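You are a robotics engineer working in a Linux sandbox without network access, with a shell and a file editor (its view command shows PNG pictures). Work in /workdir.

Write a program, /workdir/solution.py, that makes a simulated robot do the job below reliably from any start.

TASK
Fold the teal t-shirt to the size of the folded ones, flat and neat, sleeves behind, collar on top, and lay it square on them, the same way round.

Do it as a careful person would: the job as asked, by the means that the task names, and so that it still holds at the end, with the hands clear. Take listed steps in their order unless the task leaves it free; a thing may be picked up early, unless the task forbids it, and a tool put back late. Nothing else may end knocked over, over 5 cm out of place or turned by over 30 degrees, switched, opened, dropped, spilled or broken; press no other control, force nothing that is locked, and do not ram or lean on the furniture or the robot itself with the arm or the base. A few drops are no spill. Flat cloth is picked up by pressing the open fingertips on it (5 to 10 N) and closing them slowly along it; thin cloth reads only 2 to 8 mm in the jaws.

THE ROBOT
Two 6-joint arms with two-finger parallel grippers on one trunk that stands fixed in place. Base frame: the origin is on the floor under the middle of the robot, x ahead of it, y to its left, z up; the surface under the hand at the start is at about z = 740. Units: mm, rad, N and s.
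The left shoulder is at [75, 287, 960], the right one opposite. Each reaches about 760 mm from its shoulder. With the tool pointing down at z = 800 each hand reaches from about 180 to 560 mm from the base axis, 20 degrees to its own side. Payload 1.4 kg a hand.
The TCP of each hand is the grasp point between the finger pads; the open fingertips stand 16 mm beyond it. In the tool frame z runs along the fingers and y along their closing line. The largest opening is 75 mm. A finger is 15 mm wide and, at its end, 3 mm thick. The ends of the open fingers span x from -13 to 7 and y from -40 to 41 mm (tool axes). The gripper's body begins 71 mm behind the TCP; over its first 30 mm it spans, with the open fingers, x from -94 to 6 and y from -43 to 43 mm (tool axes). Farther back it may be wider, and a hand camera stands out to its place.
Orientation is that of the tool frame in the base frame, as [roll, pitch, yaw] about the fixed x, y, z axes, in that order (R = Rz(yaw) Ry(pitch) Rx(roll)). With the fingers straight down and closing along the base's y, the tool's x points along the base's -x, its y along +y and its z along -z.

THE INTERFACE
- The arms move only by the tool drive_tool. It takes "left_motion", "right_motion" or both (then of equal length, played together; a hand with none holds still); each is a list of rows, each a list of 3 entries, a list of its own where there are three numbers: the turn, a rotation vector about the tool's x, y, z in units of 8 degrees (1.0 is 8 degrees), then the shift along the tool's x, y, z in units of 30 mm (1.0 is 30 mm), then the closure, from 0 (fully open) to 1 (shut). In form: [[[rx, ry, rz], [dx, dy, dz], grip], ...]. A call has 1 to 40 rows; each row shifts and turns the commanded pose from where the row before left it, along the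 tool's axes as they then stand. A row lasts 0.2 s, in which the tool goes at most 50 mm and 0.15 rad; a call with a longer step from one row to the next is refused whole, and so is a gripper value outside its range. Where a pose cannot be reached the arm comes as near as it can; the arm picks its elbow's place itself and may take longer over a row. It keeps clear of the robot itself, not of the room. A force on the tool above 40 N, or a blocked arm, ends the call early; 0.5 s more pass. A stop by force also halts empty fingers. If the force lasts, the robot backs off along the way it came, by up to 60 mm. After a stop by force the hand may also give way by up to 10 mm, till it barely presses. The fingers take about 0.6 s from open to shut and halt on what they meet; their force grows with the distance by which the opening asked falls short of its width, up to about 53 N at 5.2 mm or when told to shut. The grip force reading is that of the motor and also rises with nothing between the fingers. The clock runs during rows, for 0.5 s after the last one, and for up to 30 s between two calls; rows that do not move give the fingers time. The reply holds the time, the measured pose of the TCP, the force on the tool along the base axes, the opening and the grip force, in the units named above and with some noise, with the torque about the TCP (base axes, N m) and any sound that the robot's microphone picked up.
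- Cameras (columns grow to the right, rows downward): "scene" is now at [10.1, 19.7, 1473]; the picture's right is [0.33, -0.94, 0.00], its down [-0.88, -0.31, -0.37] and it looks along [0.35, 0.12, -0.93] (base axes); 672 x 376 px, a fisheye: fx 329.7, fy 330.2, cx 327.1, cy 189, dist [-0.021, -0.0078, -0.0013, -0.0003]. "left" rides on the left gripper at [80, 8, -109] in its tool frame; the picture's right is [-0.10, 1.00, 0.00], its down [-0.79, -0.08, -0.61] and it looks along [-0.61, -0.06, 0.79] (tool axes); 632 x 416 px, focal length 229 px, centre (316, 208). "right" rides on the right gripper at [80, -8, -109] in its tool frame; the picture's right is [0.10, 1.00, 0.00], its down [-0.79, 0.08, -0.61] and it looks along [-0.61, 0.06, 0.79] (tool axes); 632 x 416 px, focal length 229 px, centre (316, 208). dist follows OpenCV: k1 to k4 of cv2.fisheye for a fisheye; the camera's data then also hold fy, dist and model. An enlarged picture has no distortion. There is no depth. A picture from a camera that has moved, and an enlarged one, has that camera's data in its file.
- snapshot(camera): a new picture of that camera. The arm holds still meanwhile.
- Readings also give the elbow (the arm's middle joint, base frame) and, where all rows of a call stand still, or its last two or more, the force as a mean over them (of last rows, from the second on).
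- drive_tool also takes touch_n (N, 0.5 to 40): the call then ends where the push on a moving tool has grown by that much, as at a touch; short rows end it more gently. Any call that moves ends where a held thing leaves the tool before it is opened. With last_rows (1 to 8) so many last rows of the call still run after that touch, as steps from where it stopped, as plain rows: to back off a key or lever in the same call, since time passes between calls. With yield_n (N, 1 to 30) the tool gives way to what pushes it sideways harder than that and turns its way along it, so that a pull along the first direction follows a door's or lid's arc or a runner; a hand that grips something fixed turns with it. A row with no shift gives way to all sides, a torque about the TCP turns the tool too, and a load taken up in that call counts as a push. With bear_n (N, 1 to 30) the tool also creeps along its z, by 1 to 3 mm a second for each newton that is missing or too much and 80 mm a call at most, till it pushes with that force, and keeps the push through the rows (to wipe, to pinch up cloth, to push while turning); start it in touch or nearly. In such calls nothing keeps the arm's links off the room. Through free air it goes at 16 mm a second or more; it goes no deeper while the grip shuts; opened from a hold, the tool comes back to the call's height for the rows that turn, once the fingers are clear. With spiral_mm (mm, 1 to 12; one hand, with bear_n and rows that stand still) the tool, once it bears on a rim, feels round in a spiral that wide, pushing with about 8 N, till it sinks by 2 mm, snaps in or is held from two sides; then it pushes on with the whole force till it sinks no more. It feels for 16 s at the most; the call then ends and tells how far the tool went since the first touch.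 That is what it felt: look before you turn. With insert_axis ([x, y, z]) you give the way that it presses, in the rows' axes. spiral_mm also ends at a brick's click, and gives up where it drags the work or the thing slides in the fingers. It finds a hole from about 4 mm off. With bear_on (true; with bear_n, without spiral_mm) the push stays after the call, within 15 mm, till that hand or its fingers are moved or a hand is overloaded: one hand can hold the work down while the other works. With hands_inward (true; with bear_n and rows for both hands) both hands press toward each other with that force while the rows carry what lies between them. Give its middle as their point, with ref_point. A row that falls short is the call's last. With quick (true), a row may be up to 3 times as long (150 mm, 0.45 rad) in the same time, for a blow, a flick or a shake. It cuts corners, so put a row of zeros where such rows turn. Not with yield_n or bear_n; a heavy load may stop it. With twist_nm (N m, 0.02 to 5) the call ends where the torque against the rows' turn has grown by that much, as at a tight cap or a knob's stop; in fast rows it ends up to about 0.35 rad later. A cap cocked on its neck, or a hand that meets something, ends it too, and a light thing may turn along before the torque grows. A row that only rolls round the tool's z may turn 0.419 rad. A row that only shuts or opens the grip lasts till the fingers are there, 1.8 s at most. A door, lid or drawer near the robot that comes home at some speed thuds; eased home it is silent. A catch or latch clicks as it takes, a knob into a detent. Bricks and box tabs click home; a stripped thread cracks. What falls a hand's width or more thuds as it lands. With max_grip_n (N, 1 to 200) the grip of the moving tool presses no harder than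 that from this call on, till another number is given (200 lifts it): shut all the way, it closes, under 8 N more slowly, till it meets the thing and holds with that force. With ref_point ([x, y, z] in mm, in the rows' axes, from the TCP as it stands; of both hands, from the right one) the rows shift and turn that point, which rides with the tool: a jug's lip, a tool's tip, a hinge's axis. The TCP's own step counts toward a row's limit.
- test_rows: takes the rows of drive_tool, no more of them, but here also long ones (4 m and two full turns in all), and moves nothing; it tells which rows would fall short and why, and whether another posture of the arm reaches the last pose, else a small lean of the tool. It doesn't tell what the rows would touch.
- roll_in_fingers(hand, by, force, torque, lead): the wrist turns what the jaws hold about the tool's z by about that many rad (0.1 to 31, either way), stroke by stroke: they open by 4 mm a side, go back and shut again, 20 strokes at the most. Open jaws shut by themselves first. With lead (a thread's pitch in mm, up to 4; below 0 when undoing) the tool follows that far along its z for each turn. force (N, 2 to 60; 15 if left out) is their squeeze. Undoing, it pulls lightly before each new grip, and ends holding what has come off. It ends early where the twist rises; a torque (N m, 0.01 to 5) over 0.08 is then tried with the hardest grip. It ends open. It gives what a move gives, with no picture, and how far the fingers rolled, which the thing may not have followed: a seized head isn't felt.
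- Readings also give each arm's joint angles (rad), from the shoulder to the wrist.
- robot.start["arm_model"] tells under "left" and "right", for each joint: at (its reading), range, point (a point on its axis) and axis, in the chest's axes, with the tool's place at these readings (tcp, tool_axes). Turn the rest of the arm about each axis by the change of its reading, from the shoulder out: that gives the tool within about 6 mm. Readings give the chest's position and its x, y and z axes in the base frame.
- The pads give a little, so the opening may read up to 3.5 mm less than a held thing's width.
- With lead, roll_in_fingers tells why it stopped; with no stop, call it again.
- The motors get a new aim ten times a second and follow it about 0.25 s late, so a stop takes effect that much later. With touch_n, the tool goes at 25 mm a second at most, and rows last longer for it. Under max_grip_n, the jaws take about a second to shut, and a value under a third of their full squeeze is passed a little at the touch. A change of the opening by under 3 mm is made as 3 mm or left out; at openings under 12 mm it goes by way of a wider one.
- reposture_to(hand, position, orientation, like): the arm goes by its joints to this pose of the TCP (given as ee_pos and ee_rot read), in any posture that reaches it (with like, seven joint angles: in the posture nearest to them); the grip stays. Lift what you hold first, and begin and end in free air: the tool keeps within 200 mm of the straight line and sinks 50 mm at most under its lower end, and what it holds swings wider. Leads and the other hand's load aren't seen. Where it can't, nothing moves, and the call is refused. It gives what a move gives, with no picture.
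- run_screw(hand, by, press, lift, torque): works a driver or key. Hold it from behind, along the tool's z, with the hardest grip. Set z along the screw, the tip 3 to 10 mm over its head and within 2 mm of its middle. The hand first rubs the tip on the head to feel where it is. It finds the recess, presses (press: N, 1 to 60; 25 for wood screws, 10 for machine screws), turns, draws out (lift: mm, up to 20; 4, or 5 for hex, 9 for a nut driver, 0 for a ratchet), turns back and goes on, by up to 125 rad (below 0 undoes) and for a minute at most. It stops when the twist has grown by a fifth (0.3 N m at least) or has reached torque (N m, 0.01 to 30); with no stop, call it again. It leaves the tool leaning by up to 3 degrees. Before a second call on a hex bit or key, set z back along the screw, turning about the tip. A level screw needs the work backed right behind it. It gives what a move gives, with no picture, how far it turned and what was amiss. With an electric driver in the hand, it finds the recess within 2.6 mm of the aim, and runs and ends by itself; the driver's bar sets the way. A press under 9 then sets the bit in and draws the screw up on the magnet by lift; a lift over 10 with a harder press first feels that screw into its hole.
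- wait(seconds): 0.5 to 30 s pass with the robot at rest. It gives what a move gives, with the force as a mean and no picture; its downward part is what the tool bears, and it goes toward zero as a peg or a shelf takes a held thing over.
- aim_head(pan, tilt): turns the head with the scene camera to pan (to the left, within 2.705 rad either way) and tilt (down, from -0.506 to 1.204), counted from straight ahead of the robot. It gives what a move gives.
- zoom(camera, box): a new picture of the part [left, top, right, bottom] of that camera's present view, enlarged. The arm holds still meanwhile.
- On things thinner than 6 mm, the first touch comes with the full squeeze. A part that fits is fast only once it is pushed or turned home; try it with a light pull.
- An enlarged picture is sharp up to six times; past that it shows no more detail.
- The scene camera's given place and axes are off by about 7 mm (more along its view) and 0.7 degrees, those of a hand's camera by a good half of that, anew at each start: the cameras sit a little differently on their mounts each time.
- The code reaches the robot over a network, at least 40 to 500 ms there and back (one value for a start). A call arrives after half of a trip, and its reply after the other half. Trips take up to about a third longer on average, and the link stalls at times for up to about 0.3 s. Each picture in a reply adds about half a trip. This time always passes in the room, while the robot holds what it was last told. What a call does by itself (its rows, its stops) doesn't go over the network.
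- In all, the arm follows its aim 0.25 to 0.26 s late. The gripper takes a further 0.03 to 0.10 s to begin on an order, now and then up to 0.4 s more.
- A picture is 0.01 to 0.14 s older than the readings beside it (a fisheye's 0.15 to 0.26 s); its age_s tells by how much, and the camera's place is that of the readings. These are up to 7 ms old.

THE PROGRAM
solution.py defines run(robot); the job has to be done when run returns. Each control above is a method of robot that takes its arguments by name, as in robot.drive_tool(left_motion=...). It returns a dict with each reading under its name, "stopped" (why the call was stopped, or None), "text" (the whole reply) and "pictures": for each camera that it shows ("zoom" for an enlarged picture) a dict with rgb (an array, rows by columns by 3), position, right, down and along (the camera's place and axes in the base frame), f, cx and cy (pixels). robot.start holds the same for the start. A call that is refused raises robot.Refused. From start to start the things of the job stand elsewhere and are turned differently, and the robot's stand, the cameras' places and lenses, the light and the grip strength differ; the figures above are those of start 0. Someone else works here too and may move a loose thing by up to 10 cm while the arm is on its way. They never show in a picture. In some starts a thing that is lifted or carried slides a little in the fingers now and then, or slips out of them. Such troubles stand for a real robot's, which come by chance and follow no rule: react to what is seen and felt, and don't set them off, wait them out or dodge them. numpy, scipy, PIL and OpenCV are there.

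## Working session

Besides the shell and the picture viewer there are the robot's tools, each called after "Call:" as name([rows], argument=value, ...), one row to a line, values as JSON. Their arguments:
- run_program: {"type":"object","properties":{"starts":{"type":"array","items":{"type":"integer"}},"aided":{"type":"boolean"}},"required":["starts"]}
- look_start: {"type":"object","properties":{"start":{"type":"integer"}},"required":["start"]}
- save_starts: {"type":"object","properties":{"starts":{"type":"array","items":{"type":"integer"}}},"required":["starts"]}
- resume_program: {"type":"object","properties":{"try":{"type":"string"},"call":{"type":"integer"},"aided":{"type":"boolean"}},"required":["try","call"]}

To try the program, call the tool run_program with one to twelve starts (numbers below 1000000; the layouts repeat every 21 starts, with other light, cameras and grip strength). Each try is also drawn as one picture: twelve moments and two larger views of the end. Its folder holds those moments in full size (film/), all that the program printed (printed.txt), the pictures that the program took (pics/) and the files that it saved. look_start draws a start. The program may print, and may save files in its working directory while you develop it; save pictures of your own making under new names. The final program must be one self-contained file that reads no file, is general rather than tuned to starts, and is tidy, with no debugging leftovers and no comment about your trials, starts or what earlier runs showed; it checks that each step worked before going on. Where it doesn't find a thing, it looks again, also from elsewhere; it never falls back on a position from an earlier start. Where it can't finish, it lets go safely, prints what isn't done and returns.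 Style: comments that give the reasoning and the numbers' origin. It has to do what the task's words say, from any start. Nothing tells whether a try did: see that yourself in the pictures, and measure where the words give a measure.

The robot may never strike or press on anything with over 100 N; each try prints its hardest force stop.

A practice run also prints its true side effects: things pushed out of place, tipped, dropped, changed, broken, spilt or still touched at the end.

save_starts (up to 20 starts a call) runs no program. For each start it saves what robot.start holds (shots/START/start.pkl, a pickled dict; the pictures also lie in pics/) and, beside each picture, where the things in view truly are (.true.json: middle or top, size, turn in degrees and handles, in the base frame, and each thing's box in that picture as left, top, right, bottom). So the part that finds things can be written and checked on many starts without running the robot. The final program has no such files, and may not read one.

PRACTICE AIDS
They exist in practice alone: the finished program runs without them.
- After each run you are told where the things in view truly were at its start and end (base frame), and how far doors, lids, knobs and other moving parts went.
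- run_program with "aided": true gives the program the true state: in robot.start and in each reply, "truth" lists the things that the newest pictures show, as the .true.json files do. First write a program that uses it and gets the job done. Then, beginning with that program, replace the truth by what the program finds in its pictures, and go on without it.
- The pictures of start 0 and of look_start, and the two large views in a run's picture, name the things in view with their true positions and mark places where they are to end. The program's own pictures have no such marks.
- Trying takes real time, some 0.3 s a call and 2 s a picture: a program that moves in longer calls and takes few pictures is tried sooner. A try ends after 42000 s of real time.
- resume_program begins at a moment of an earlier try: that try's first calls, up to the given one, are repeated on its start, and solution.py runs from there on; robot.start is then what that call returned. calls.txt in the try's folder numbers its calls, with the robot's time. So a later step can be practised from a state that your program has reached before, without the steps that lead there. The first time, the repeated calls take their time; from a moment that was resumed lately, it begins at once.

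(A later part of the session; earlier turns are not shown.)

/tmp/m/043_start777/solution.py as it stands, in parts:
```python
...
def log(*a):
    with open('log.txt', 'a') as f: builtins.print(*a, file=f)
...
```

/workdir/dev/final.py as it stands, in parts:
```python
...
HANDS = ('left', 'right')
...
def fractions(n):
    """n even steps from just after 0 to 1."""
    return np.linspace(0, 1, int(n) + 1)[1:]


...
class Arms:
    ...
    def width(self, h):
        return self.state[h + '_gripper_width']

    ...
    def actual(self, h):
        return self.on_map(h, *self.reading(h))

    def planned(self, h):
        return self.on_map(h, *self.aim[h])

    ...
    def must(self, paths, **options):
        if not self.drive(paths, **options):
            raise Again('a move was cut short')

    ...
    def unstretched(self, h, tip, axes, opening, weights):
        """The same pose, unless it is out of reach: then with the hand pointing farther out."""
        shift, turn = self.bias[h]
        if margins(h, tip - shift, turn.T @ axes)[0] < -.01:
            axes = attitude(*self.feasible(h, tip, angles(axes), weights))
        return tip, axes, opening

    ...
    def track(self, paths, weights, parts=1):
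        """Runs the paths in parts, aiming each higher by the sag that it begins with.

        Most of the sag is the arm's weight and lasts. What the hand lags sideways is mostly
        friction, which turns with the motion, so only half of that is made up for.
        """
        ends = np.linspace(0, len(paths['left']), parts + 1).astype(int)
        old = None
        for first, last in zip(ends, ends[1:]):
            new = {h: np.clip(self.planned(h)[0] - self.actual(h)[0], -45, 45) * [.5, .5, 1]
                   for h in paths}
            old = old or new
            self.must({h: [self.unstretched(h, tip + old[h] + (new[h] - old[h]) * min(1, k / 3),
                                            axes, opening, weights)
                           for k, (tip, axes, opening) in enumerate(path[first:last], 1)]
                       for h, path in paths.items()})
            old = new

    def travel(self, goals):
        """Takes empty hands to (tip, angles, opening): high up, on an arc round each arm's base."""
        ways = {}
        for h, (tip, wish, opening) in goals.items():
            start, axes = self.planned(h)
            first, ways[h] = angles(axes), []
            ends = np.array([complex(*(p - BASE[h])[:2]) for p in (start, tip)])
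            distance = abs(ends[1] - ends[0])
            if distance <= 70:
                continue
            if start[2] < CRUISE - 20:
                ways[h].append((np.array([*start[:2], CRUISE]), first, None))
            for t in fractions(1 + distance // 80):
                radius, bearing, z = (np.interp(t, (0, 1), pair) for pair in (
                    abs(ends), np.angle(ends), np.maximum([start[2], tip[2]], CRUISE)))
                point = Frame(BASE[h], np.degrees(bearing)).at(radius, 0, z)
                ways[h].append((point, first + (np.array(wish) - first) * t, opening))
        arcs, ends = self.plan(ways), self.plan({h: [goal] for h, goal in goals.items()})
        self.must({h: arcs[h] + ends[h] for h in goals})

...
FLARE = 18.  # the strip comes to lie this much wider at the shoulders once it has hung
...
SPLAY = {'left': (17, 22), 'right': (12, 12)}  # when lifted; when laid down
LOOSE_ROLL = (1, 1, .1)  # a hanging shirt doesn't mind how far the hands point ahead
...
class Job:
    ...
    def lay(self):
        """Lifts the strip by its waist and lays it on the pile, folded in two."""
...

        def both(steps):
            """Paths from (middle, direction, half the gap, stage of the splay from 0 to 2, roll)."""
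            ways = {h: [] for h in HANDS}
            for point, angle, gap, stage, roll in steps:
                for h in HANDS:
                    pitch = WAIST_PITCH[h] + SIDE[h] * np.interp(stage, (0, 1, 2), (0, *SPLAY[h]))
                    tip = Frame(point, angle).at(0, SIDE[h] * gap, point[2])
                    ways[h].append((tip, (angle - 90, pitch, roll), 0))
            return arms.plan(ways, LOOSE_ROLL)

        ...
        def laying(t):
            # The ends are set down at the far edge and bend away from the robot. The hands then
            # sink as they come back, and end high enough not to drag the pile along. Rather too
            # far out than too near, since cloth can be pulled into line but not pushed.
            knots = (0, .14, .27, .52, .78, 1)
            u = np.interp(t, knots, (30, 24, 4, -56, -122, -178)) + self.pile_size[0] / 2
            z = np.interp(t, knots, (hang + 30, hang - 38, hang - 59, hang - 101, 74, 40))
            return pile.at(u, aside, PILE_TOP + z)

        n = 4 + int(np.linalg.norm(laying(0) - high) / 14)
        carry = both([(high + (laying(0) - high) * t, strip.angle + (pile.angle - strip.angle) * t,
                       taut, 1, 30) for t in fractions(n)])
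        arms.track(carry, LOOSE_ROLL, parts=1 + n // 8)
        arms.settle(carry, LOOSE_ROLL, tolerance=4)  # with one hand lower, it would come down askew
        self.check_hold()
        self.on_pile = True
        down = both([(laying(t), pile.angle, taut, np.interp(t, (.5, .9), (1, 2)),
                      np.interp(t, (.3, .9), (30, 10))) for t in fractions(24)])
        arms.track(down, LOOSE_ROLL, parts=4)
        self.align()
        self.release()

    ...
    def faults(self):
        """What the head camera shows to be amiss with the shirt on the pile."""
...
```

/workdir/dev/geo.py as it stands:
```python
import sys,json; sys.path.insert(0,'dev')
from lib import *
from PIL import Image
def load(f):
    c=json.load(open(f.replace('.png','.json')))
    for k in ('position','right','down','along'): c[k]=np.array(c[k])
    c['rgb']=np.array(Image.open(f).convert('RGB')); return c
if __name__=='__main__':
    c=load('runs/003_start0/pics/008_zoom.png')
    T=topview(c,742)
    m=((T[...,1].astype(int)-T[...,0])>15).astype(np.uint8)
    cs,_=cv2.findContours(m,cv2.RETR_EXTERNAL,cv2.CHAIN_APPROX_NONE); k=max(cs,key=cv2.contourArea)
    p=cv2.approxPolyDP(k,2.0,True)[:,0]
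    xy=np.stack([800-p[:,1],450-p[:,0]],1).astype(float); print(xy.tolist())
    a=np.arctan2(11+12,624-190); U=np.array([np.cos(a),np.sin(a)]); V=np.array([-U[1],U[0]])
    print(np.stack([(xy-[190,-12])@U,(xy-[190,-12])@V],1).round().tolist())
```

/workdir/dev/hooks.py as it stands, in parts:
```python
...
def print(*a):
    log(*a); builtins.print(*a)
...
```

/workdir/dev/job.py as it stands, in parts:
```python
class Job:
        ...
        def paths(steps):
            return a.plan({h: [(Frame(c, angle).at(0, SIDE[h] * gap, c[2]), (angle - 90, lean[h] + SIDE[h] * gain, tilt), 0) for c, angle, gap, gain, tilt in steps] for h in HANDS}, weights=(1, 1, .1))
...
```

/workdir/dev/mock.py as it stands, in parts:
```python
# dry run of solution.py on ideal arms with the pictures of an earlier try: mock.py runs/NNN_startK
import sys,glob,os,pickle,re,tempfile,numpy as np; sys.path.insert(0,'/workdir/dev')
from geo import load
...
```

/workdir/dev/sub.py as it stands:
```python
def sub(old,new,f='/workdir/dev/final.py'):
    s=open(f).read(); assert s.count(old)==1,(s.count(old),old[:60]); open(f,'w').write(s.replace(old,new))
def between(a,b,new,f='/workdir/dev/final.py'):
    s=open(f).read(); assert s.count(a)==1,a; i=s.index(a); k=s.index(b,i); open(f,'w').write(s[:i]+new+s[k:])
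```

View /workdir/pics/sheet.png

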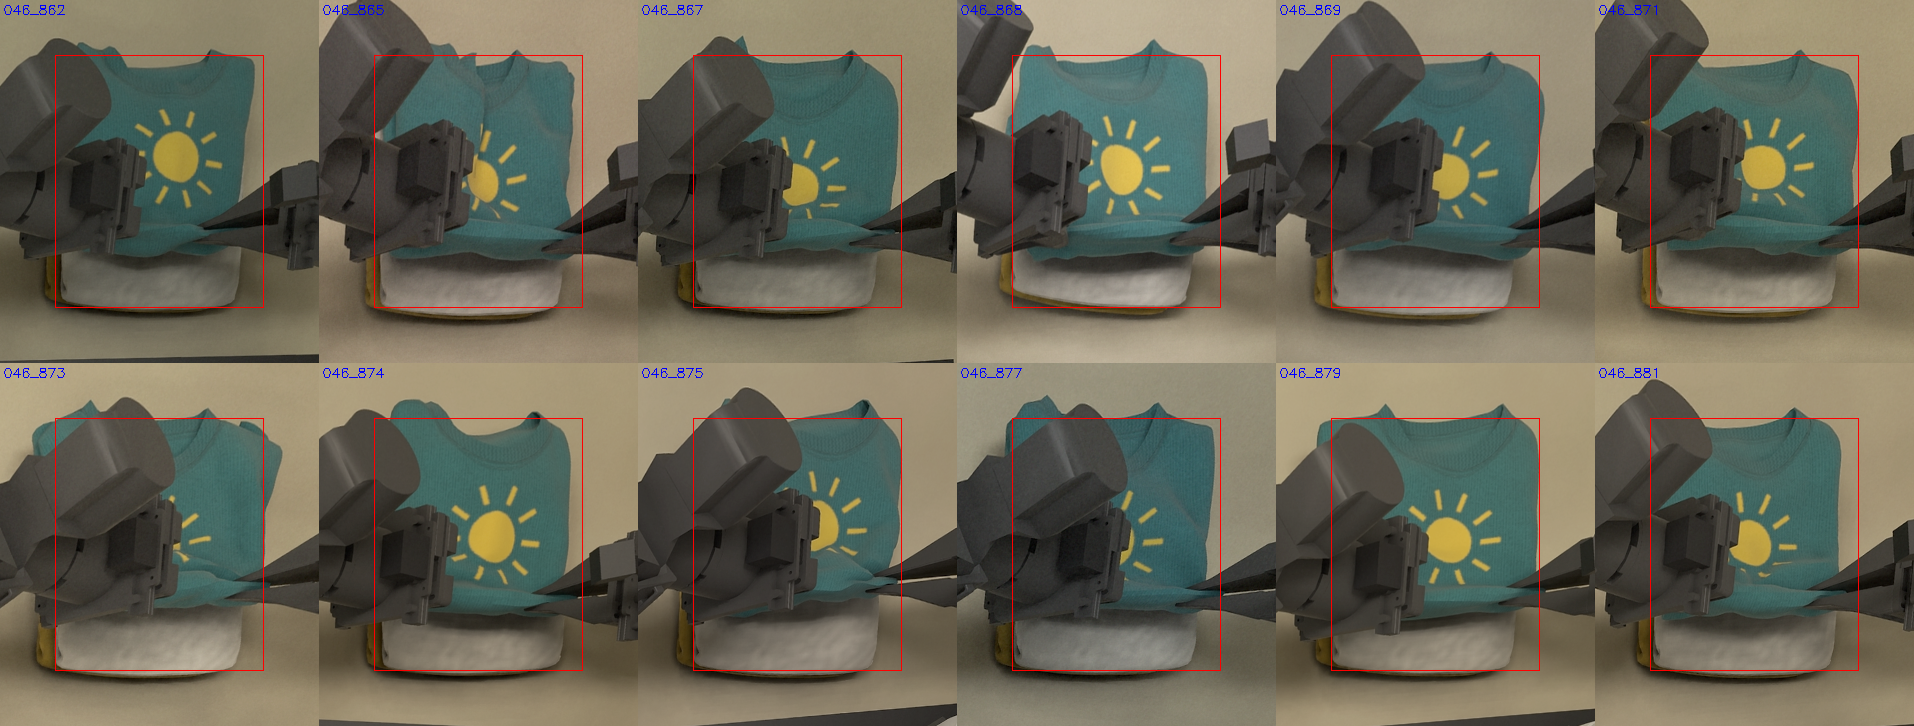

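```bash
cd /workdir && cat > dev/res_lay.py <<'EOF'


def run(robot):
    job = Job(robot)
    for h in HANDS:
        job.arms.opening[h] = job.arms.width(h)
    job.wary = False
    job.lay()
    print(job.faults())
EOF
cat dev/final.py dev/hooks.py dev/res_lay.py > solution.py
```

```text
(no output)
```

Call:
resume_program(try="046_start865", call=64)

```text
start 865: the program ran to its end; ended at 193 s after 30 calls; force stops 0; side effects: none; picture: runs/047_start865/film.png
truly, at the start (base frame, mm): teal t-shirt middle [501.0, 118.0, 742.0], its own corners (two of the hem, then the upper outer ends) [[291.0, -75.0, 742.0], [252.0, 256.0, 742.0], [586.0, 382.0, 743.0], [644.0, -119.0, 743.0]], the middle of its top edge [702.0, 142.0, 742.0], 100% lying open; folded white t-shirt middle [415.0, -307.0, 771.0], turned -93.0 degrees; folded yellow t-shirt middle [425.0, -307.0, 750.0], turned -96.0 degrees
truly, at the end (base frame, mm): teal t-shirt middle [399.0, -268.0, 795.0], its own corners (two of the hem, then the upper outer ends) [[500.0, -245.0, 797.0], [487.0, -318.0, 786.0], [452.0, -224.0, 794.0], [433.0, -324.0, 802.0]], the middle of its top edge [512.0, -280.0, 783.0], 27% lying open; folded white t-shirt middle [413.0, -268.0, 771.0], turned -94.0 degrees; folded yellow t-shirt middle [423.0, -269.0, 750.0], turned -96.0 degrees
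Folded to [236. 189.] mm on a pile of [227. 188.] mm; near, right, far and left edge stand out by [ 4.  5.  6. -3.] mm.
[]
```

```bash
cd /workdir; ls runs | tail -2; cut -c1-170 runs/047*/log.txt
```

```text
046_start881
047_start865
  pile [ 410.8 -272.2    0. ] -3.9 [227.2 187.9]
PIC see_strip
  strip [647.9  14.6   0. ] 4.4 v [-89.  90.] [-86.  86.] [-86.  85.] [-82.  85.] [-80.  83.] sun [[-135.9   -4.7]]
[3 t=142] travel | l 404,58,799 a-86,33,0 e-4,4,-3 F-0,-0,2 w67.7 | r 403,-59,805 a-84,-15,-1 e-14,1,3 F-1,0,1 w67.9
   reg [-8.3  3.7  7. ] [-0.3 -4.2  0.1]
   reg [ 3.3 -1.4  1.5] [-1.1 -3.9  1.9]
[6 t=143] pinch | l 404,63,758 a-86,33,0 e-4,4,-3 F-2,0,1 w67.7 | r 405,-61,762 a-84,-14,-1 e-12,1,1 F-1,0,1 w67.9
[7 t=144] settle | l 407,59,758 a-86,34,-0 e-5,5,-3 F-3,1,1 w67.7 | r 418,-61,762 a-86,-15,0 e-11,2,1 F-2,-0,2 w67.9
[8 t=146] pinch* | l 411,44,749 a-86,36,1 e-0,2,7 F-2,4,10 w67.7 | r 420,-49,746 a-86,-17,1 e-8,6,10 F-1,-3,9 w67.9
[9 t=155] pinch* | l 416,30,748 a-87,38,1 e5,-6,13 F-2,3,13 w7.0 | r 422,-39,746 a-86,-20,1 e-5,16,12 F-0,-2,13 w6.5
[9 t=155] PINCH | l 416,30,747 a-87,38,1 e5,-6,13 F-2,3,13 w7.0
[9 t=155] PINCH | r 422,-39,747 a-86,-20,1 e-5,16,12 F-0,-2,13 w6.5
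[10 t=156] lay | l 411,48,785 a-86,35,5 e-2,1,1 F2,0,-1 w6.7 | r 418,-54,782 a-86,-16,5 e-7,6,-2 F1,1,-1 w6.5
[11 t=158] lay | l 410,56,910 a-86,49,17 e-6,4,-2 F2,-2,-1 w6.7 | r 421,-61,912 a-86,-27,17 e-6,3,-3 F2,2,-1 w6.5
[12 t=160] lay | l 412,50,1031 a-86,51,29 e-6,0,0 F0,0,-2 w6.7 | r 419,-59,1030 a-86,-28,29 e-7,3,-2 F0,-0,-2 w6.5
PIC on_hold
[14 t=162] lay | l 442,-11,1029 a-89,50,30 e-10,2,-0 F-3,1,-1 w6.7 | r 451,-126,1030 a-88,-27,29 e-6,2,-2 F-3,1,-2 w6.5
[15 t=164] lay | l 482,-78,1032 a-91,51,30 e-7,1,3 F-3,2,-2 w6.7 | r 482,-191,1028 a-90,-27,29 e-5,2,-3 F-2,2,-1 w6.5
[16 t=166] lay | l 510,-141,1025 a-92,51,31 e-12,3,-2 F-6,4,-2 w6.7 | r 513,-255,1030 a-92,-27,29 e-5,3,-2 F-3,1,-1 w6.5
[17 t=168] lay | l 552,-220,1027 a-96,51,61 e-12,2,-4 F-0,-1,1 w6.5 | r 548,-332,1027 a-94,-27,29 e-5,3,-5 F-4,3,-1 w6.5
[18 t=169] settle | l 558,-221,1027 a-95,52,63 e-12,2,-6 F-5,5,-1 w6.5
[19 t=170] settle | l 560,-220,1030 a-94,52,63 e-11,1,-6 F0,-1,1 w6.5
PIC on_hold
[21 t=172] lay | l 537,-218,955 a-95,51,47 e-4,2,6 F-4,4,-1 w6.5 | r 522,-329,941 a-94,-28,28 e-8,5,-7 F3,-2,1 w6.5
[22 t=174] lay | l 476,-212,894 a-95,50,25 e-3,4,-2 F5,-5,1 w6.2 | r 469,-325,905 a-93,-28,23 e-5,6,-4 F4,-1,-1 w6.5
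[23 t=176] lay | l 411,-206,858 a-95,53,16 e-5,6,-4 F3,-4,-2 w6.2 | r 405,-321,863 a-93,-28,15 e-4,6,-1 F2,0,-1 w6.2
[24 t=178] lay | l 346,-203,822 a-96,55,10 e-7,6,-4 F2,-3,-1 w6.2 | r 341,-316,823 a-93,-28,9 e-4,6,0 F2,1,-2 w6.2
PIC align
  HELD [ 0.3 -1.3]
[26 t=179] align | l 340,-203,823 a-96,55,11 e-6,5,-4 F3,-4,-1 w6.2 | r 334,-316,823 a-93,-28,10 e-3,5,-1 F3,0,-1 w6.2
[27 t=186] release | l 333,-200,816 a-95,55,10 e-6,8,-4 F3,-3,-1 w28.3 | r 326,-317,816 a-93,-28,9 e-5,4,-2 F0,0,0 w27.8
[28 t=188] release | l 340,-166,901 a-94,56,11 e-2,2,1 F-2,-1,-2 w28.3 | r 329,-360,893 a-93,-27,11 e1,1,-5 F-0,1,-1 w27.8
[29 t=193] travel | l 292,447,885 a-1,1,0 e2,7,5 F1,1,0 w28.3 | r 270,-617,875 a-30,-1,1 e0,3,-5 F0,-1,-1 w27.8
PIC faults
Folded to [236. 189.] mm on a pile of [227. 188.] mm; near, right, far and left edge stand out by [ 4.  5.  6. -3.] mm.
[]
```

```bash
cd /workdir && cat > dev/lev.py <<'EOF'
import sys,glob,re,numpy as np
for d in sorted(sum((glob.glob(f'runs/{r}*') for r in sys.argv[1].split(',')),[]),key=lambda d:(d[5:8],int(d.split('start')[1]))):
    t=open(d+'/log.txt').read()
    if t.count('PIC on_hold')<2: continue
    seg=t.split('PIC on_hold')[2].split('PIC align')[0]; o=''
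    for m in re.finditer(r'\| l ([-\d,]+) a([-\d,]+) e([-\d,]+).*\| r ([-\d,]+) a([-\d,]+) e([-\d,]+)',seg):
        L,aL,eL,R,aR,eR=(np.array(eval(g)) for g in m.groups()); a=np.radians(aR[0]+90); u=np.array([np.cos(a),np.sin(a),0]); v=np.array([-u[1],u[0],0])
        o+=f' | dz{L[2]-R[2]:3d} du{(L-R)@u:3.0f} g{(L-R)@v:4.0f} r{aL[2]:2d}'+(f' ez{eL[2]:3d},{eR[2]:3d}' if len(sys.argv)>2 else '')
    print(d[5:].replace('start',''),o)
EOF
python3 dev/lev.py 043,045,047 e
```

```text
043_777  | dz -1 du -0 g 109 r36 ez  5,  2 | dz -5 du -3 g 109 r24 ez  2,  3 | dz -1 du -1 g 109 r16 ez  4,  6 | dz -2 du -4 g 108 r11 ez  5,  9
043_778  | dz -4 du  2 g  96 r30 ez  3, -1 | dz -3 du -1 g  95 r25 ez  5,  4 | dz -3 du -1 g  94 r17 ez  4,  6 | dz  0 du  1 g  94 r12 ez  5,  8
043_779  | dz  9 du  6 g 124 r45 ez  3,  1 | dz -9 du -2 g 127 r24 ez -4,  2 | dz -5 du  1 g 127 r15 ez -6,  6 | dz -1 du -3 g 126 r10 ez -6,  7
043_781  | dz 18 du  7 g 112 r45 ez  9, -6 | dz-12 du  2 g 112 r24 ez  0, -2 | dz -5 du -2 g 114 r16 ez -2,  0 | dz -1 du -5 g 112 r10 ez -2,  1
043_782  | dz -5 du -3 g 112 r30 ez -4, -1 | dz  2 du -3 g 113 r24 ez -2, -1 | dz  1 du -3 g 113 r16 ez  0,  1 | dz  0 du -4 g 112 r11 ez  3,  2
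043_784  | dz  8 du  5 g 115 r43 ez  7, -3 | dz -8 du -0 g 116 r24 ez  0, -2 | dz -2 du  1 g 117 r16 ez  1, -1 | dz -1 du -3 g 115 r11 ez  1,  0
043_786  | dz  5 du  4 g 100 r45 ez  7, -5 | dz -8 du -2 g  98 r24 ez  0, -4 | dz -3 du -1 g  99 r16 ez -2, -2 | dz  0 du -3 g  98 r10 ez  0,  0
043_787  | dz  8 du  5 g 109 r45 ez  7, -4 | dz -6 du -3 g 108 r24 ez  2, -3 | dz -3 du  1 g 109 r16 ez -1, -2 | dz  0 du -4 g 108 r11 ez  0,  0
043_792  | dz -4 du -7 g 100 r31 ez 11, -2 | dz -7 du -2 g 100 r24 ez  6,  0 | dz  0 du -5 g  97 r16 ez  8,  1 | dz  3 du -7 g  97 r11 ez 15,  6
043_793  | dz  3 du -1 g 101 r37 ez 14, -2 | dz -9 du -2 g 101 r24 ez  6,  0 | dz -2 du -2 g 102 r16 ez  6,  2 | dz  2 du -4 g 100 r11 ez  7,  2
043_796  | dz -5 du -0 g 106 r30 ez  4, -4 | dz -3 du -4 g 105 r24 ez  6,  0 | dz  0 du -3 g 104 r16 ez  8,  4 | dz  2 du -3 g 104 r11 ez 12,  4
043_797  | dz 11 du  4 g 120 r47 ez  6, -2 | dz  0 du  4 g 121 r26 ez  9,  1 | dz-12 du -1 g 124 r16 ez -2,  3 | dz -2 du -2 g 122 r10 ez -3,  3
045_840  | dz  4 du  3 g 120 r35 ez 12, -1 | dz-10 du -3 g 119 r25 ez  5,  1 | dz -3 du  0 g 117 r16 ez  5,  4 | dz -1 du -3 g 116 r11 ez  7,  7
045_841  | dz -1 du  4 g 111 r30 ez -7,  0 | dz -3 du -1 g 114 r23 ez -6,  4 | dz -2 du  1 g 115 r15 ez -7,  5 | dz  2 du -2 g 112 r10 ez -6,  4
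045_842  | dz 16 du  3 g 111 r42 ez 10, -6 | dz-13 du -6 g 111 r24 ez  1, -2 | dz -3 du -1 g 111 r16 ez -1,  0 | dz  1 du -4 g 110 r11 ez  2,  0
045_843  | dz 11 du  6 g 116 r45 ez  7, -2 | dz -7 du -1 g 117 r25 ez  2, -1 | dz -5 du -1 g 121 r16 ez -2,  0 | dz  1 du -3 g 118 r11 ez  0,  2
045_845  | dz -2 du  3 g 112 r30 ez -7, -4 | dz  1 du -4 g 112 r24 ez -3, -2 | dz -1 du -1 g 113 r16 ez -3,  0 | dz  2 du -2 g 110 r11 ez -1,  0
045_849  | dz  8 du  8 g 109 r42 ez  0, -3 | dz -8 du -2 g 111 r24 ez -6, -1 | dz -2 du  0 g 112 r16 ez -5,  2 | dz  1 du  3 g 110 r10 ez -5,  1
045_851  | dz  2 du  1 g 117 r37 ez 13, -6 | dz -9 du -6 g 114 r25 ez  8, -2 | dz -4 du -4 g 112 r17 ez  6,  0 | dz  0 du -5 g 110 r12 ez  9,  2
045_853  | dz -6 du -1 g 117 r29 ez -4, -6 | dz -4 du  0 g 116 r23 ez -3, -2 | dz -2 du  1 g 116 r15 ez -2,  1 | dz  2 du  1 g 115 r10 ez  0,  1
045_855  | dz  6 du  4 g 112 r31 ez  4, -3 | dz -5 du  0 g 112 r23 ez  2,  0 | dz -2 du -0 g 110 r15 ez  2,  2 | dz  7 du -1 g 108 r10 ez 10,  3
045_857  | dz  5 du  1 g 107 r39 ez  8, -4 | dz-13 du -7 g 108 r24 ez -2, -1 | dz -3 du -2 g 108 r15 ez -3,  0 | dz  0 du -7 g 106 r10 ez -3,  1
045_858  | dz  7 du  6 g 116 r43 ez  7, -3 | dz-10 du -2 g 118 r24 ez  1,  1 | dz -5 du  1 g 119 r16 ez -2,  3 | dz  2 du -3 g 115 r11 ez  0,  3
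045_859  | dz  5 du  4 g 105 r36 ez  6, -2 | dz-10 du -5 g 107 r24 ez  0,  1 | dz -2 du -3 g 106 r16 ez -1,  3 | dz  1 du -4 g 105 r11 ez  1,  5
047_865  | dz 14 du  7 g 112 r47 ez  6, -7 | dz-11 du  1 g 113 r25 ez -2, -4 | dz -5 du -0 g 115 r16 ez -4, -1 | dz -1 du -1 g 113 r10 ez -4,  0
```

```bash
cd /workdir && cat > /tmp/ed.py <<'EOF'
import sys; sys.path.insert(0,'/workdir/dev')
from sub import *
between('''        ends = np.linspace(0, len(paths['left'])''','''    def travel''','''        ends = np.linspace(0, len(paths['left']), parts + 1).astype(int)
        old = None
        for first, last in zip(ends, ends[1:]):
            new = {h: np.clip(self.planned(h)[0] - self.actual(h)[0], -45, 45) * [.5, .5, 1]
                   for h in paths}
            old, ramp = old or new, min(3, last - first)
            self.must({h: [self.unstretched(h, tip + old[h] + (new[h] - old[h]) * min(1, k / ramp),
                                            axes, opening, weights)
                           for k, (tip, axes, opening) in enumerate(path[first:last], 1)]
                       for h, path in paths.items()})
            old = new

''')
sub('''            knots = (0, .14, .27, .52, .78, 1)
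            u = np.interp(t, knots, (30, 24, 4, -56, -122, -178)) + self.pile_size[0] / 2
            z = np.interp(t, knots, (hang + 30, hang - 38, hang - 59, hang - 101, 74, 40))
''','''            knots = (0, .25, .36, .58, .81, 1)
            u = np.interp(t, knots, (30, 24, 4, -56, -122, -178)) + self.pile_size[0] / 2
            z = np.interp(t, knots, (hang + 30, hang - 38, hang - 59, hang - 101, 74, 40))
''')
sub('''        down = both([(laying(t), pile.angle, taut, np.interp(t, (.5, .9), (1, 2)),
                      np.interp(t, (.3, .9), (30, 10))) for t in fractions(24)])
        arms.track(down, LOOSE_ROLL, parts=4)
''','''        down = both([(laying(t), pile.angle, taut, np.interp(t, (.55, .9), (1, 2)),
                      np.interp(t, (.4, .9), (30, 10))) for t in fractions(30)])
        # As the motion turns, the friction does, and each arm lags anew by up to 15 mm. Short parts
        # keep the hands level while the ends come down.
        arms.track({h: down[h][:18] for h in HANDS}, LOOSE_ROLL, parts=9)
        arms.track({h: down[h][18:] for h in HANDS}, LOOSE_ROLL, parts=3)
''')
sub('''
        def both(steps):''','''        # A wider strip has narrower sides, which swing open more easily; a narrower one flutes.
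        more = np.clip(.6 * (np.ptp(edges) + FLARE - self.pile_size[1]), -8, 8)
        splay = {h: (0, SPLAY[h][0] + more, SPLAY[h][1] + max(more, 0)) for h in HANDS}

        def both(steps):''')
sub("np.interp(stage, (0, 1, 2), (0, *SPLAY[h]))","np.interp(stage, (0, 1, 2), splay[h])")
EOF
python3 /tmp/ed.py; cat dev/final.py dev/hooks.py > solution.py; python3 dev/mock.py runs/045_start853 | tail -3; cp dev/final.py dev/final_048.py
```

```text
Folded to [233. 192.] mm on a pile of [225. 186.] mm; near, right, far and left edge stand out by [ 4. -2.  4.  8.] mm.
Done.
calls 100 clock 166.70000000000007 /tmp/mock/900_start853/log.txt
```

Call:
run_program(starts=[882,884,885,886,888,890,891,894,896,898,900,902])

```text
start 882: the program ran to its end; ended at 193 s after 101 calls; force stops 0; side effects: none; picture: runs/048_start882/film.png
truly, at the start (base frame, mm): teal t-shirt middle [421.0, 0.0, 742.0], its own corners (two of the hem, then the upper outer ends) [[199.0, -178.0, 742.0], [181.0, 154.0, 742.0], [523.0, 258.0, 743.0], [549.0, -246.0, 743.0]], the middle of its top edge [624.0, 11.0, 742.0], 100% lying open; folded white t-shirt middle [336.0, -409.0, 771.0], turned -73.0 degrees; folded yellow t-shirt middle [346.0, -398.0, 750.0], turned -75.0 degrees
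truly, at the end (base frame, mm): teal t-shirt middle [341.0, -419.0, 796.0], its own corners (two of the hem, then the upper outer ends) [[419.0, -368.0, 786.0], [442.0, -454.0, 783.0], [391.0, -391.0, 791.0], [390.0, -461.0, 802.0]], the middle of its top edge [458.0, -392.0, 783.0], 27% lying open; folded white t-shirt middle [357.0, -417.0, 771.0], turned -79.0 degrees; folded yellow t-shirt middle [368.0, -406.0, 750.0], turned -82.0 degrees
Folded to [231. 188.] mm on a pile of [228. 187.] mm; near, right, far and left edge stand out by [ 2.  1.  1. -0.] mm.
Done.

start 884: the program ran to its end; ended at 241 s after 105 calls; force stops 0; side effects: none; picture: runs/048_start884/film.png
truly, at the start (base frame, mm): teal t-shirt middle [421.0, 0.0, 742.0], its own corners (two of the hem, then the upper outer ends) [[199.0, -178.0, 742.0], [181.0, 154.0, 742.0], [523.0, 258.0, 743.0], [549.0, -246.0, 743.0]], the middle of its top edge [624.0, 11.0, 742.0], 100% lying open; folded white t-shirt middle [340.0, -376.0, 771.0], turned -108.0 degrees; folded yellow t-shirt middle [350.0, -374.0, 750.0], turned -111.0 degrees
truly, at the end (base frame, mm): teal t-shirt middle [320.0, -390.0, 794.0], its own corners (two of the hem, then the upper outer ends) [[423.0, -343.0, 786.0], [416.0, -436.0, 784.0], [372.0, -383.0, 786.0], [355.0, -452.0, 796.0]], the middle of its top edge [430.0, -429.0, 783.0], 28% lying open; folded white t-shirt middle [331.0, -391.0, 771.0], turned -98.0 degrees; folded yellow t-shirt middle [341.0, -395.0, 750.0], turned -100.0 degrees
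Folded to [238. 207.] mm on a pile of [229. 188.] mm; near, right, far and left edge stand out by [ 0.  7.  9. 11.] mm.
Done.

start 885: the program ran to its end; ended at 244 s after 109 calls; force stops 0; side effects: none; picture: runs/048_start885/film.png
truly, at the start (base frame, mm): teal t-shirt middle [448.0, -11.0, 742.0], its own corners (two of the hem, then the upper outer ends) [[225.0, -189.0, 742.0], [208.0, 144.0, 742.0], [550.0, 247.0, 743.0], [576.0, -257.0, 743.0]], the middle of its top edge [651.0, 0.0, 742.0], 100% lying open; folded white t-shirt middle [410.0, -454.0, 771.0], turned -76.0 degrees; folded yellow t-shirt middle [420.0, -441.0, 750.0], turned -79.0 degrees
truly, at the end (base frame, mm): teal t-shirt middle [427.0, -476.0, 793.0], its own corners (two of the hem, then the upper outer ends) [[509.0, -404.0, 790.0], [520.0, -462.0, 790.0], [474.0, -420.0, 791.0], [510.0, -471.0, 795.0]], the middle of its top edge [534.0, -464.0, 783.0], 27% lying open; folded white t-shirt middle [422.0, -474.0, 771.0], turned -73.0 degrees; folded yellow t-shirt middle [432.0, -464.0, 750.0], turned -75.0 degrees
Folded to [229. 200.] mm on a pile of [231. 191.] mm; near, right, far and left edge stand out by [-14.   9.  12.   1.] mm.
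Done.

start 886: the program ran to its end; ended at 200 s after 101 calls; force stops 0; side effects: none; picture: runs/048_start886/film.png
truly, at the start (base frame, mm): teal t-shirt middle [501.0, 118.0, 742.0], its own corners (two of the hem, then the upper outer ends) [[291.0, -75.0, 742.0], [252.0, 256.0, 742.0], [586.0, 382.0, 743.0], [644.0, -119.0, 743.0]], the middle of its top edge [702.0, 142.0, 742.0], 100% lying open; folded white t-shirt middle [415.0, -307.0, 771.0], turned -93.0 degrees; folded yellow t-shirt middle [425.0, -307.0, 750.0], turned -96.0 degrees
truly, at the end (base frame, mm): teal t-shirt middle [398.0, -282.0, 797.0], its own corners (two of the hem, then the upper outer ends) [[490.0, -241.0, 791.0], [496.0, -338.0, 784.0], [454.0, -234.0, 806.0], [452.0, -328.0, 804.0]], the middle of its top edge [508.0, -292.0, 783.0], 27% lying open; folded white t-shirt middle [412.0, -284.0, 771.0], turned -93.0 degrees; folded yellow t-shirt middle [422.0, -284.0, 750.0], turned -96.0 degrees
Folded to [226. 179.] mm on a pile of [223. 183.] mm; near, right, far and left edge stand out by [ 4. -1. -0. -2.] mm.
Done.

start 888: the program ran to its end; ended at 196 s after 100 calls; force stops 0; side effects: none; picture: runs/048_start888/film.png
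truly, at the start (base frame, mm): teal t-shirt middle [421.0, 0.0, 742.0], its own corners (two of the hem, then the upper outer ends) [[199.0, -178.0, 742.0], [181.0, 154.0, 742.0], [523.0, 258.0, 743.0], [549.0, -246.0, 743.0]], the middle of its top edge [624.0, 11.0, 742.0], 100% lying open; folded white t-shirt middle [353.0, -408.0, 771.0], turned -105.0 degrees; folded yellow t-shirt middle [362.0, -408.0, 750.0], turned -107.0 degrees
truly, at the end (base frame, mm): teal t-shirt middle [327.0, -404.0, 796.0], its own corners (two of the hem, then the upper outer ends) [[445.0, -355.0, 789.0], [400.0, -470.0, 784.0], [398.0, -383.0, 798.0], [379.0, -439.0, 797.0]], the middle of its top edge [433.0, -445.0, 783.0], 29% lying open; folded white t-shirt middle [329.0, -414.0, 771.0], turned -107.0 degrees; folded yellow t-shirt middle [339.0, -413.0, 750.0], turned -110.0 degrees
Folded to [232. 210.] mm on a pile of [231. 190.] mm; near, right, far and left edge stand out by [-3. -2.  5. 21.] mm.
Done.

start 890: the program ran to its end; ended at 262 s after 110 calls; force stops 0; side effects: none; picture: runs/048_start890/film.png
truly, at the start (base frame, mm): teal t-shirt middle [521.0, 50.0, 742.0], its own corners (two of the hem, then the upper outer ends) [[299.0, -128.0, 742.0], [281.0, 204.0, 742.0], [623.0, 308.0, 743.0], [649.0, -196.0, 743.0]], the middle of its top edge [724.0, 61.0, 742.0], 100% lying open; folded white t-shirt middle [477.0, -333.0, 771.0], turned -72.0 degrees; folded yellow t-shirt middle [487.0, -323.0, 750.0], turned -75.0 degrees
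truly, at the end (base frame, mm): teal t-shirt middle [503.0, -342.0, 796.0], its own corners (two of the hem, then the upper outer ends) [[590.0, -288.0, 785.0], [589.0, -340.0, 785.0], [543.0, -294.0, 793.0], [568.0, -381.0, 801.0]], the middle of its top edge [615.0, -319.0, 780.0], 26% lying open; folded white t-shirt middle [500.0, -337.0, 771.0], turned -77.0 degrees; folded yellow t-shirt middle [511.0, -325.0, 750.0], turned -79.0 degrees
Folded to [230. 181.] mm on a pile of [231. 188.] mm; near, right, far and left edge stand out by [-11.   4.  10. -12.] mm.
Done.

start 891: the program ran to its end; ended at 222 s after 106 calls; force stops 0; side effects: none; picture: runs/048_start891/film.png
truly, at the start (base frame, mm): teal t-shirt middle [521.0, 51.0, 742.0], its own corners (two of the hem, then the upper outer ends) [[299.0, -128.0, 742.0], [281.0, 205.0, 742.0], [623.0, 309.0, 743.0], [649.0, -195.0, 743.0]], the middle of its top edge [724.0, 61.0, 742.0], 100% lying open; folded white t-shirt middle [481.0, -329.0, 771.0], turned -103.0 degrees; folded yellow t-shirt middle [491.0, -330.0, 750.0], turned -106.0 degrees
truly, at the end (base frame, mm): teal t-shirt middle [453.0, -329.0, 794.0], its own corners (two of the hem, then the upper outer ends) [[568.0, -338.0, 788.0], [547.0, -381.0, 790.0], [508.0, -306.0, 791.0], [520.0, -364.0, 787.0]], the middle of its top edge [553.0, -355.0, 792.0], 27% lying open; folded white t-shirt middle [461.0, -328.0, 771.0], turned -103.0 degrees; folded yellow t-shirt middle [471.0, -330.0, 750.0], turned -105.0 degrees
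Folded to [242. 216.] mm on a pile of [235. 193.] mm; near, right, far and left edge stand out by [ 2.  9.  5. 14.] mm.
Done.

start 894: the program ran to its end; ended at 219 s after 107 calls; force stops 0; side effects: none; picture: runs/048_start894/film.png
truly, at the start (base frame, mm): teal t-shirt middle [421.0, 50.0, 742.0], its own corners (two of the hem, then the upper outer ends) [[199.0, -128.0, 742.0], [181.0, 204.0, 742.0], [523.0, 308.0, 743.0], [549.0, -196.0, 743.0]], the middle of its top edge [624.0, 61.0, 742.0], 100% lying open; folded white t-shirt middle [409.0, -367.0, 771.0], turned -81.0 degrees; folded yellow t-shirt middle [420.0, -356.0, 750.0], turned -84.0 degrees
truly, at the end (base frame, mm): teal t-shirt middle [395.0, -372.0, 797.0], its own corners (two of the hem, then the upper outer ends) [[467.0, -318.0, 788.0], [496.0, -375.0, 787.0], [449.0, -362.0, 795.0], [456.0, -403.0, 800.0]], the middle of its top edge [507.0, -332.0, 783.0], 27% lying open; folded white t-shirt middle [409.0, -374.0, 771.0], turned -77.0 degrees; folded yellow t-shirt middle [419.0, -362.0, 750.0], turned -80.0 degrees
Folded to [238. 193.] mm on a pile of [227. 188.] mm; near, right, far and left edge stand out by [ 5. -3.  6.  9.] mm.
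Done.

start 896: the program ran to its end; ended at 211 s after 105 calls; force stops 0; side effects: none; picture: runs/048_start896/film.png
truly, at the start (base frame, mm): teal t-shirt middle [412.0, 53.0, 742.0], its own corners (two of the hem, then the upper outer ends) [[183.0, -117.0, 742.0], [178.0, 216.0, 742.0], [523.0, 307.0, 743.0], [530.0, -198.0, 743.0]], the middle of its top edge [615.0, 56.0, 742.0], 100% lying open; folded white t-shirt middle [304.0, -371.0, 771.0], turned -102.0 degrees; folded yellow t-shirt middle [314.0, -373.0, 750.0], turned -105.0 degrees
truly, at the end (base frame, mm): teal t-shirt middle [326.0, -370.0, 799.0], its own corners (two of the hem, then the upper outer ends) [[397.0, -352.0, 799.0], [419.0, -393.0, 788.0], [370.0, -334.0, 795.0], [389.0, -412.0, 798.0]], the middle of its top edge [437.0, -396.0, 779.0], 26% lying open; folded white t-shirt middle [323.0, -371.0, 771.0], turned -97.0 degrees; folded yellow t-shirt middle [333.0, -375.0, 750.0], turned -99.0 degrees
Folded to [221. 191.] mm on a pile of [229. 189.] mm; near, right, far and left edge stand out by [-20.  -2.  12.   4.] mm.
Done.

start 898: the program ran to its end; ended at 229 s after 110 calls; force stops 0; side effects: none; picture: runs/048_start898/film.png
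truly, at the start (base frame, mm): teal t-shirt middle [471.0, 0.0, 742.0], its own corners (two of the hem, then the upper outer ends) [[249.0, -178.0, 742.0], [231.0, 154.0, 742.0], [573.0, 258.0, 743.0], [599.0, -246.0, 743.0]], the middle of its top edge [674.0, 11.0, 742.0], 100% lying open; folded white t-shirt middle [381.0, -400.0, 771.0], turned -85.0 degrees; folded yellow t-shirt middle [393.0, -392.0, 750.0], turned -87.0 degrees
truly, at the end (base frame, mm): teal t-shirt middle [366.0, -401.0, 795.0], its own corners (two of the hem, then the upper outer ends) [[463.0, -376.0, 794.0], [473.0, -419.0, 785.0], [425.0, -397.0, 798.0], [419.0, -431.0, 798.0]], the middle of its top edge [476.0, -388.0, 791.0], 26% lying open; folded white t-shirt middle [383.0, -404.0, 771.0], turned -86.0 degrees; folded yellow t-shirt middle [396.0, -399.0, 750.0], turned -89.0 degrees
Folded to [231. 193.] mm on a pile of [225. 188.] mm; near, right, far and left edge stand out by [ 7. -7. -1. 12.] mm.
Done.

start 900: the program ran to its end; ended at 248 s after 119 calls; force stops 0; side effects: none; picture: runs/048_start900/film.png
truly, at the start (base frame, mm): teal t-shirt middle [421.0, 0.0, 742.0], its own corners (two of the hem, then the upper outer ends) [[199.0, -178.0, 742.0], [181.0, 154.0, 742.0], [523.0, 258.0, 743.0], [549.0, -246.0, 743.0]], the middle of its top edge [624.0, 11.0, 742.0], 100% lying open; folded white t-shirt middle [287.0, -370.0, 771.0], turned -94.0 degrees; folded yellow t-shirt middle [297.0, -371.0, 750.0], turned -97.0 degrees
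truly, at the end (base frame, mm): teal t-shirt middle [303.0, -379.0, 794.0], its own corners (two of the hem, then the upper outer ends) [[400.0, -355.0, 792.0], [395.0, -421.0, 788.0], [364.0, -341.0, 799.0], [347.0, -425.0, 797.0]], the middle of its top edge [416.0, -383.0, 785.0], 27% lying open; folded white t-shirt middle [310.0, -373.0, 771.0], turned -93.0 degrees; folded yellow t-shirt middle [320.0, -374.0, 750.0], turned -96.0 degrees
Folded to [231. 198.] mm on a pile of [230. 189.] mm; near, right, far and left edge stand out by [-5. 15.  6. -7.] mm.
Done.

start 902: the program ran to its end; ended at 214 s after 102 calls; force stops 0; side effects: none; picture: runs/048_start902/film.png
truly, at the start (base frame, mm): teal t-shirt middle [463.0, 42.0, 742.0], its own corners (two of the hem, then the upper outer ends) [[241.0, -137.0, 742.0], [223.0, 196.0, 742.0], [564.0, 301.0, 743.0], [592.0, -203.0, 743.0]], the middle of its top edge [666.0, 54.0, 742.0], 100% lying open; folded white t-shirt middle [341.0, -385.0, 771.0], turned -108.0 degrees; folded yellow t-shirt middle [350.0, -384.0, 750.0], turned -110.0 degrees
truly, at the end (base frame, mm): teal t-shirt middle [316.0, -380.0, 796.0], its own corners (two of the hem, then the upper outer ends) [[409.0, -370.0, 792.0], [422.0, -429.0, 785.0], [366.0, -376.0, 794.0], [348.0, -444.0, 803.0]], the middle of its top edge [429.0, -388.0, 784.0], 25% lying open; folded white t-shirt middle [332.0, -388.0, 771.0], turned -101.0 degrees; folded yellow t-shirt middle [341.0, -391.0, 750.0], turned -103.0 degrees
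Folded to [232. 186.] mm on a pile of [224. 186.] mm; near, right, far and left edge stand out by [ 6. -8.  2.  8.] mm.
Done.
```

```bash
cd /workdir; python3 - <<'EOF'
import glob,re,numpy as np
for d in sorted(glob.glob('runs/048*')):
    t=open(d+'/log.txt').read(); seg=t.split('PIC on_hold')[2].split('PIC align')[0]
    dz=[eval(m[1])[2]-eval(m[2])[2] for m in re.finditer(r'\| l ([-\d,]+) a.*\| r ([-\d,]+) a',seg)]
    st=re.findall(r'  strip .* v (.*) sun',t)[-1]; w=[int(abs(float(a))+float(b)) for a,b in re.findall(r'\[ *(\S+) +(\S+?)\]',st)]
    print(d[14:],dz,w,re.findall(r'HELD (.*)',t),re.findall(r'PINCH \| . .* w([\d.]+)',t)[-4:])
EOF
python3 dev/over.py 048 6 1.0 faults 797
```

```text
882 [7, 0, 0, 1, 1, -8, 0, -3, -1, -1, 1, 3] [167, 170, 173, 171, 167] ['[12.4  2.6]'] ['4.9', '7.6', '6.5', '75.1']
884 [4, 1, 1, -2, 6, -5, -6, -3, 1, -2, -1, 1] [175, 173, 169, 173, 165] ['[16.4 -6.7]'] ['4.4', '5.9', '6.2', '74.9']
885 [9, 3, 1, 3, -4, 0, -1, 0, -2, -4, -1, 3] [162, 161, 163, 168, 169] ['[12.8 -5.6]'] ['3.5', '6.2', '5.8', '75.0']
886 [7, 2, -3, 4, -4, 2, -3, -8, -2, -1, 1, 0] [175, 167, 165, 178, 154] ['[-0.2  5.6]'] ['5.0', '3.2', '7.2', '6.8']
888 [6, 0, -1, 3, 2, -4, -7, -4, -2, 1, -1, 0] [165, 177, 173, 173, 167] ['[7.2 5. ]'] ['4.5', '6.6', '8.5', '74.9']
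890 [5, -1, 2, 2, -1, 1, 1, 2, -1, -9, -4, 3] [159, 159, 161, 163, 162] ['[ 4.3 -3.2]'] ['4.5', '6.0', '8.8', '74.7']
891 [6, 0, 2, 4, -6, -1, 1, -2, 5, -8, -2, 0] [167, 171, 170, 168, 167] ['[17.4 -3.7]'] ['4.1', '7.0', '6.7', '74.7']
894 [-3, 14, 1, -1, -1, -5, -3, -3, -1, -1, -1, 0] [173, 175, 179, 174, 173] ['[13.7 17.3]'] ['4.0', '6.4', '6.8', '75.2']
896 [7, -2, 1, -2, 4, -8, -7, -1, 1, -1, 0, 4] [170, 173, 172, 171, 169] ['[9.4 6.4]'] ['4.0', '6.6', '6.9', '74.9']
898 [6, 0, 1, -1, 1, -1, -1, -9, -2, -1, -2, 1] [168, 167, 168, 169, 166] ['[21.1 14. ]'] ['3.5', '6.2', '7.0', '74.8']
900 [-5, 7, -3, 3, -1, -1, 3, 0, -10, -4, 0, 1] [167, 166, 168, 170, 171] ['[ 6.8 -9.9]'] ['8.3', '9.0', '74.9', '59.9']
902 [10, -2, 2, 1, 1, -4, -5, 2, -5, -2, 0, -1] [173, 172, 169, 165, 159] ['[16.7 18.8]'] ['4.8', '7.0', '7.0', '74.8']
(660, 1740, 3)
```

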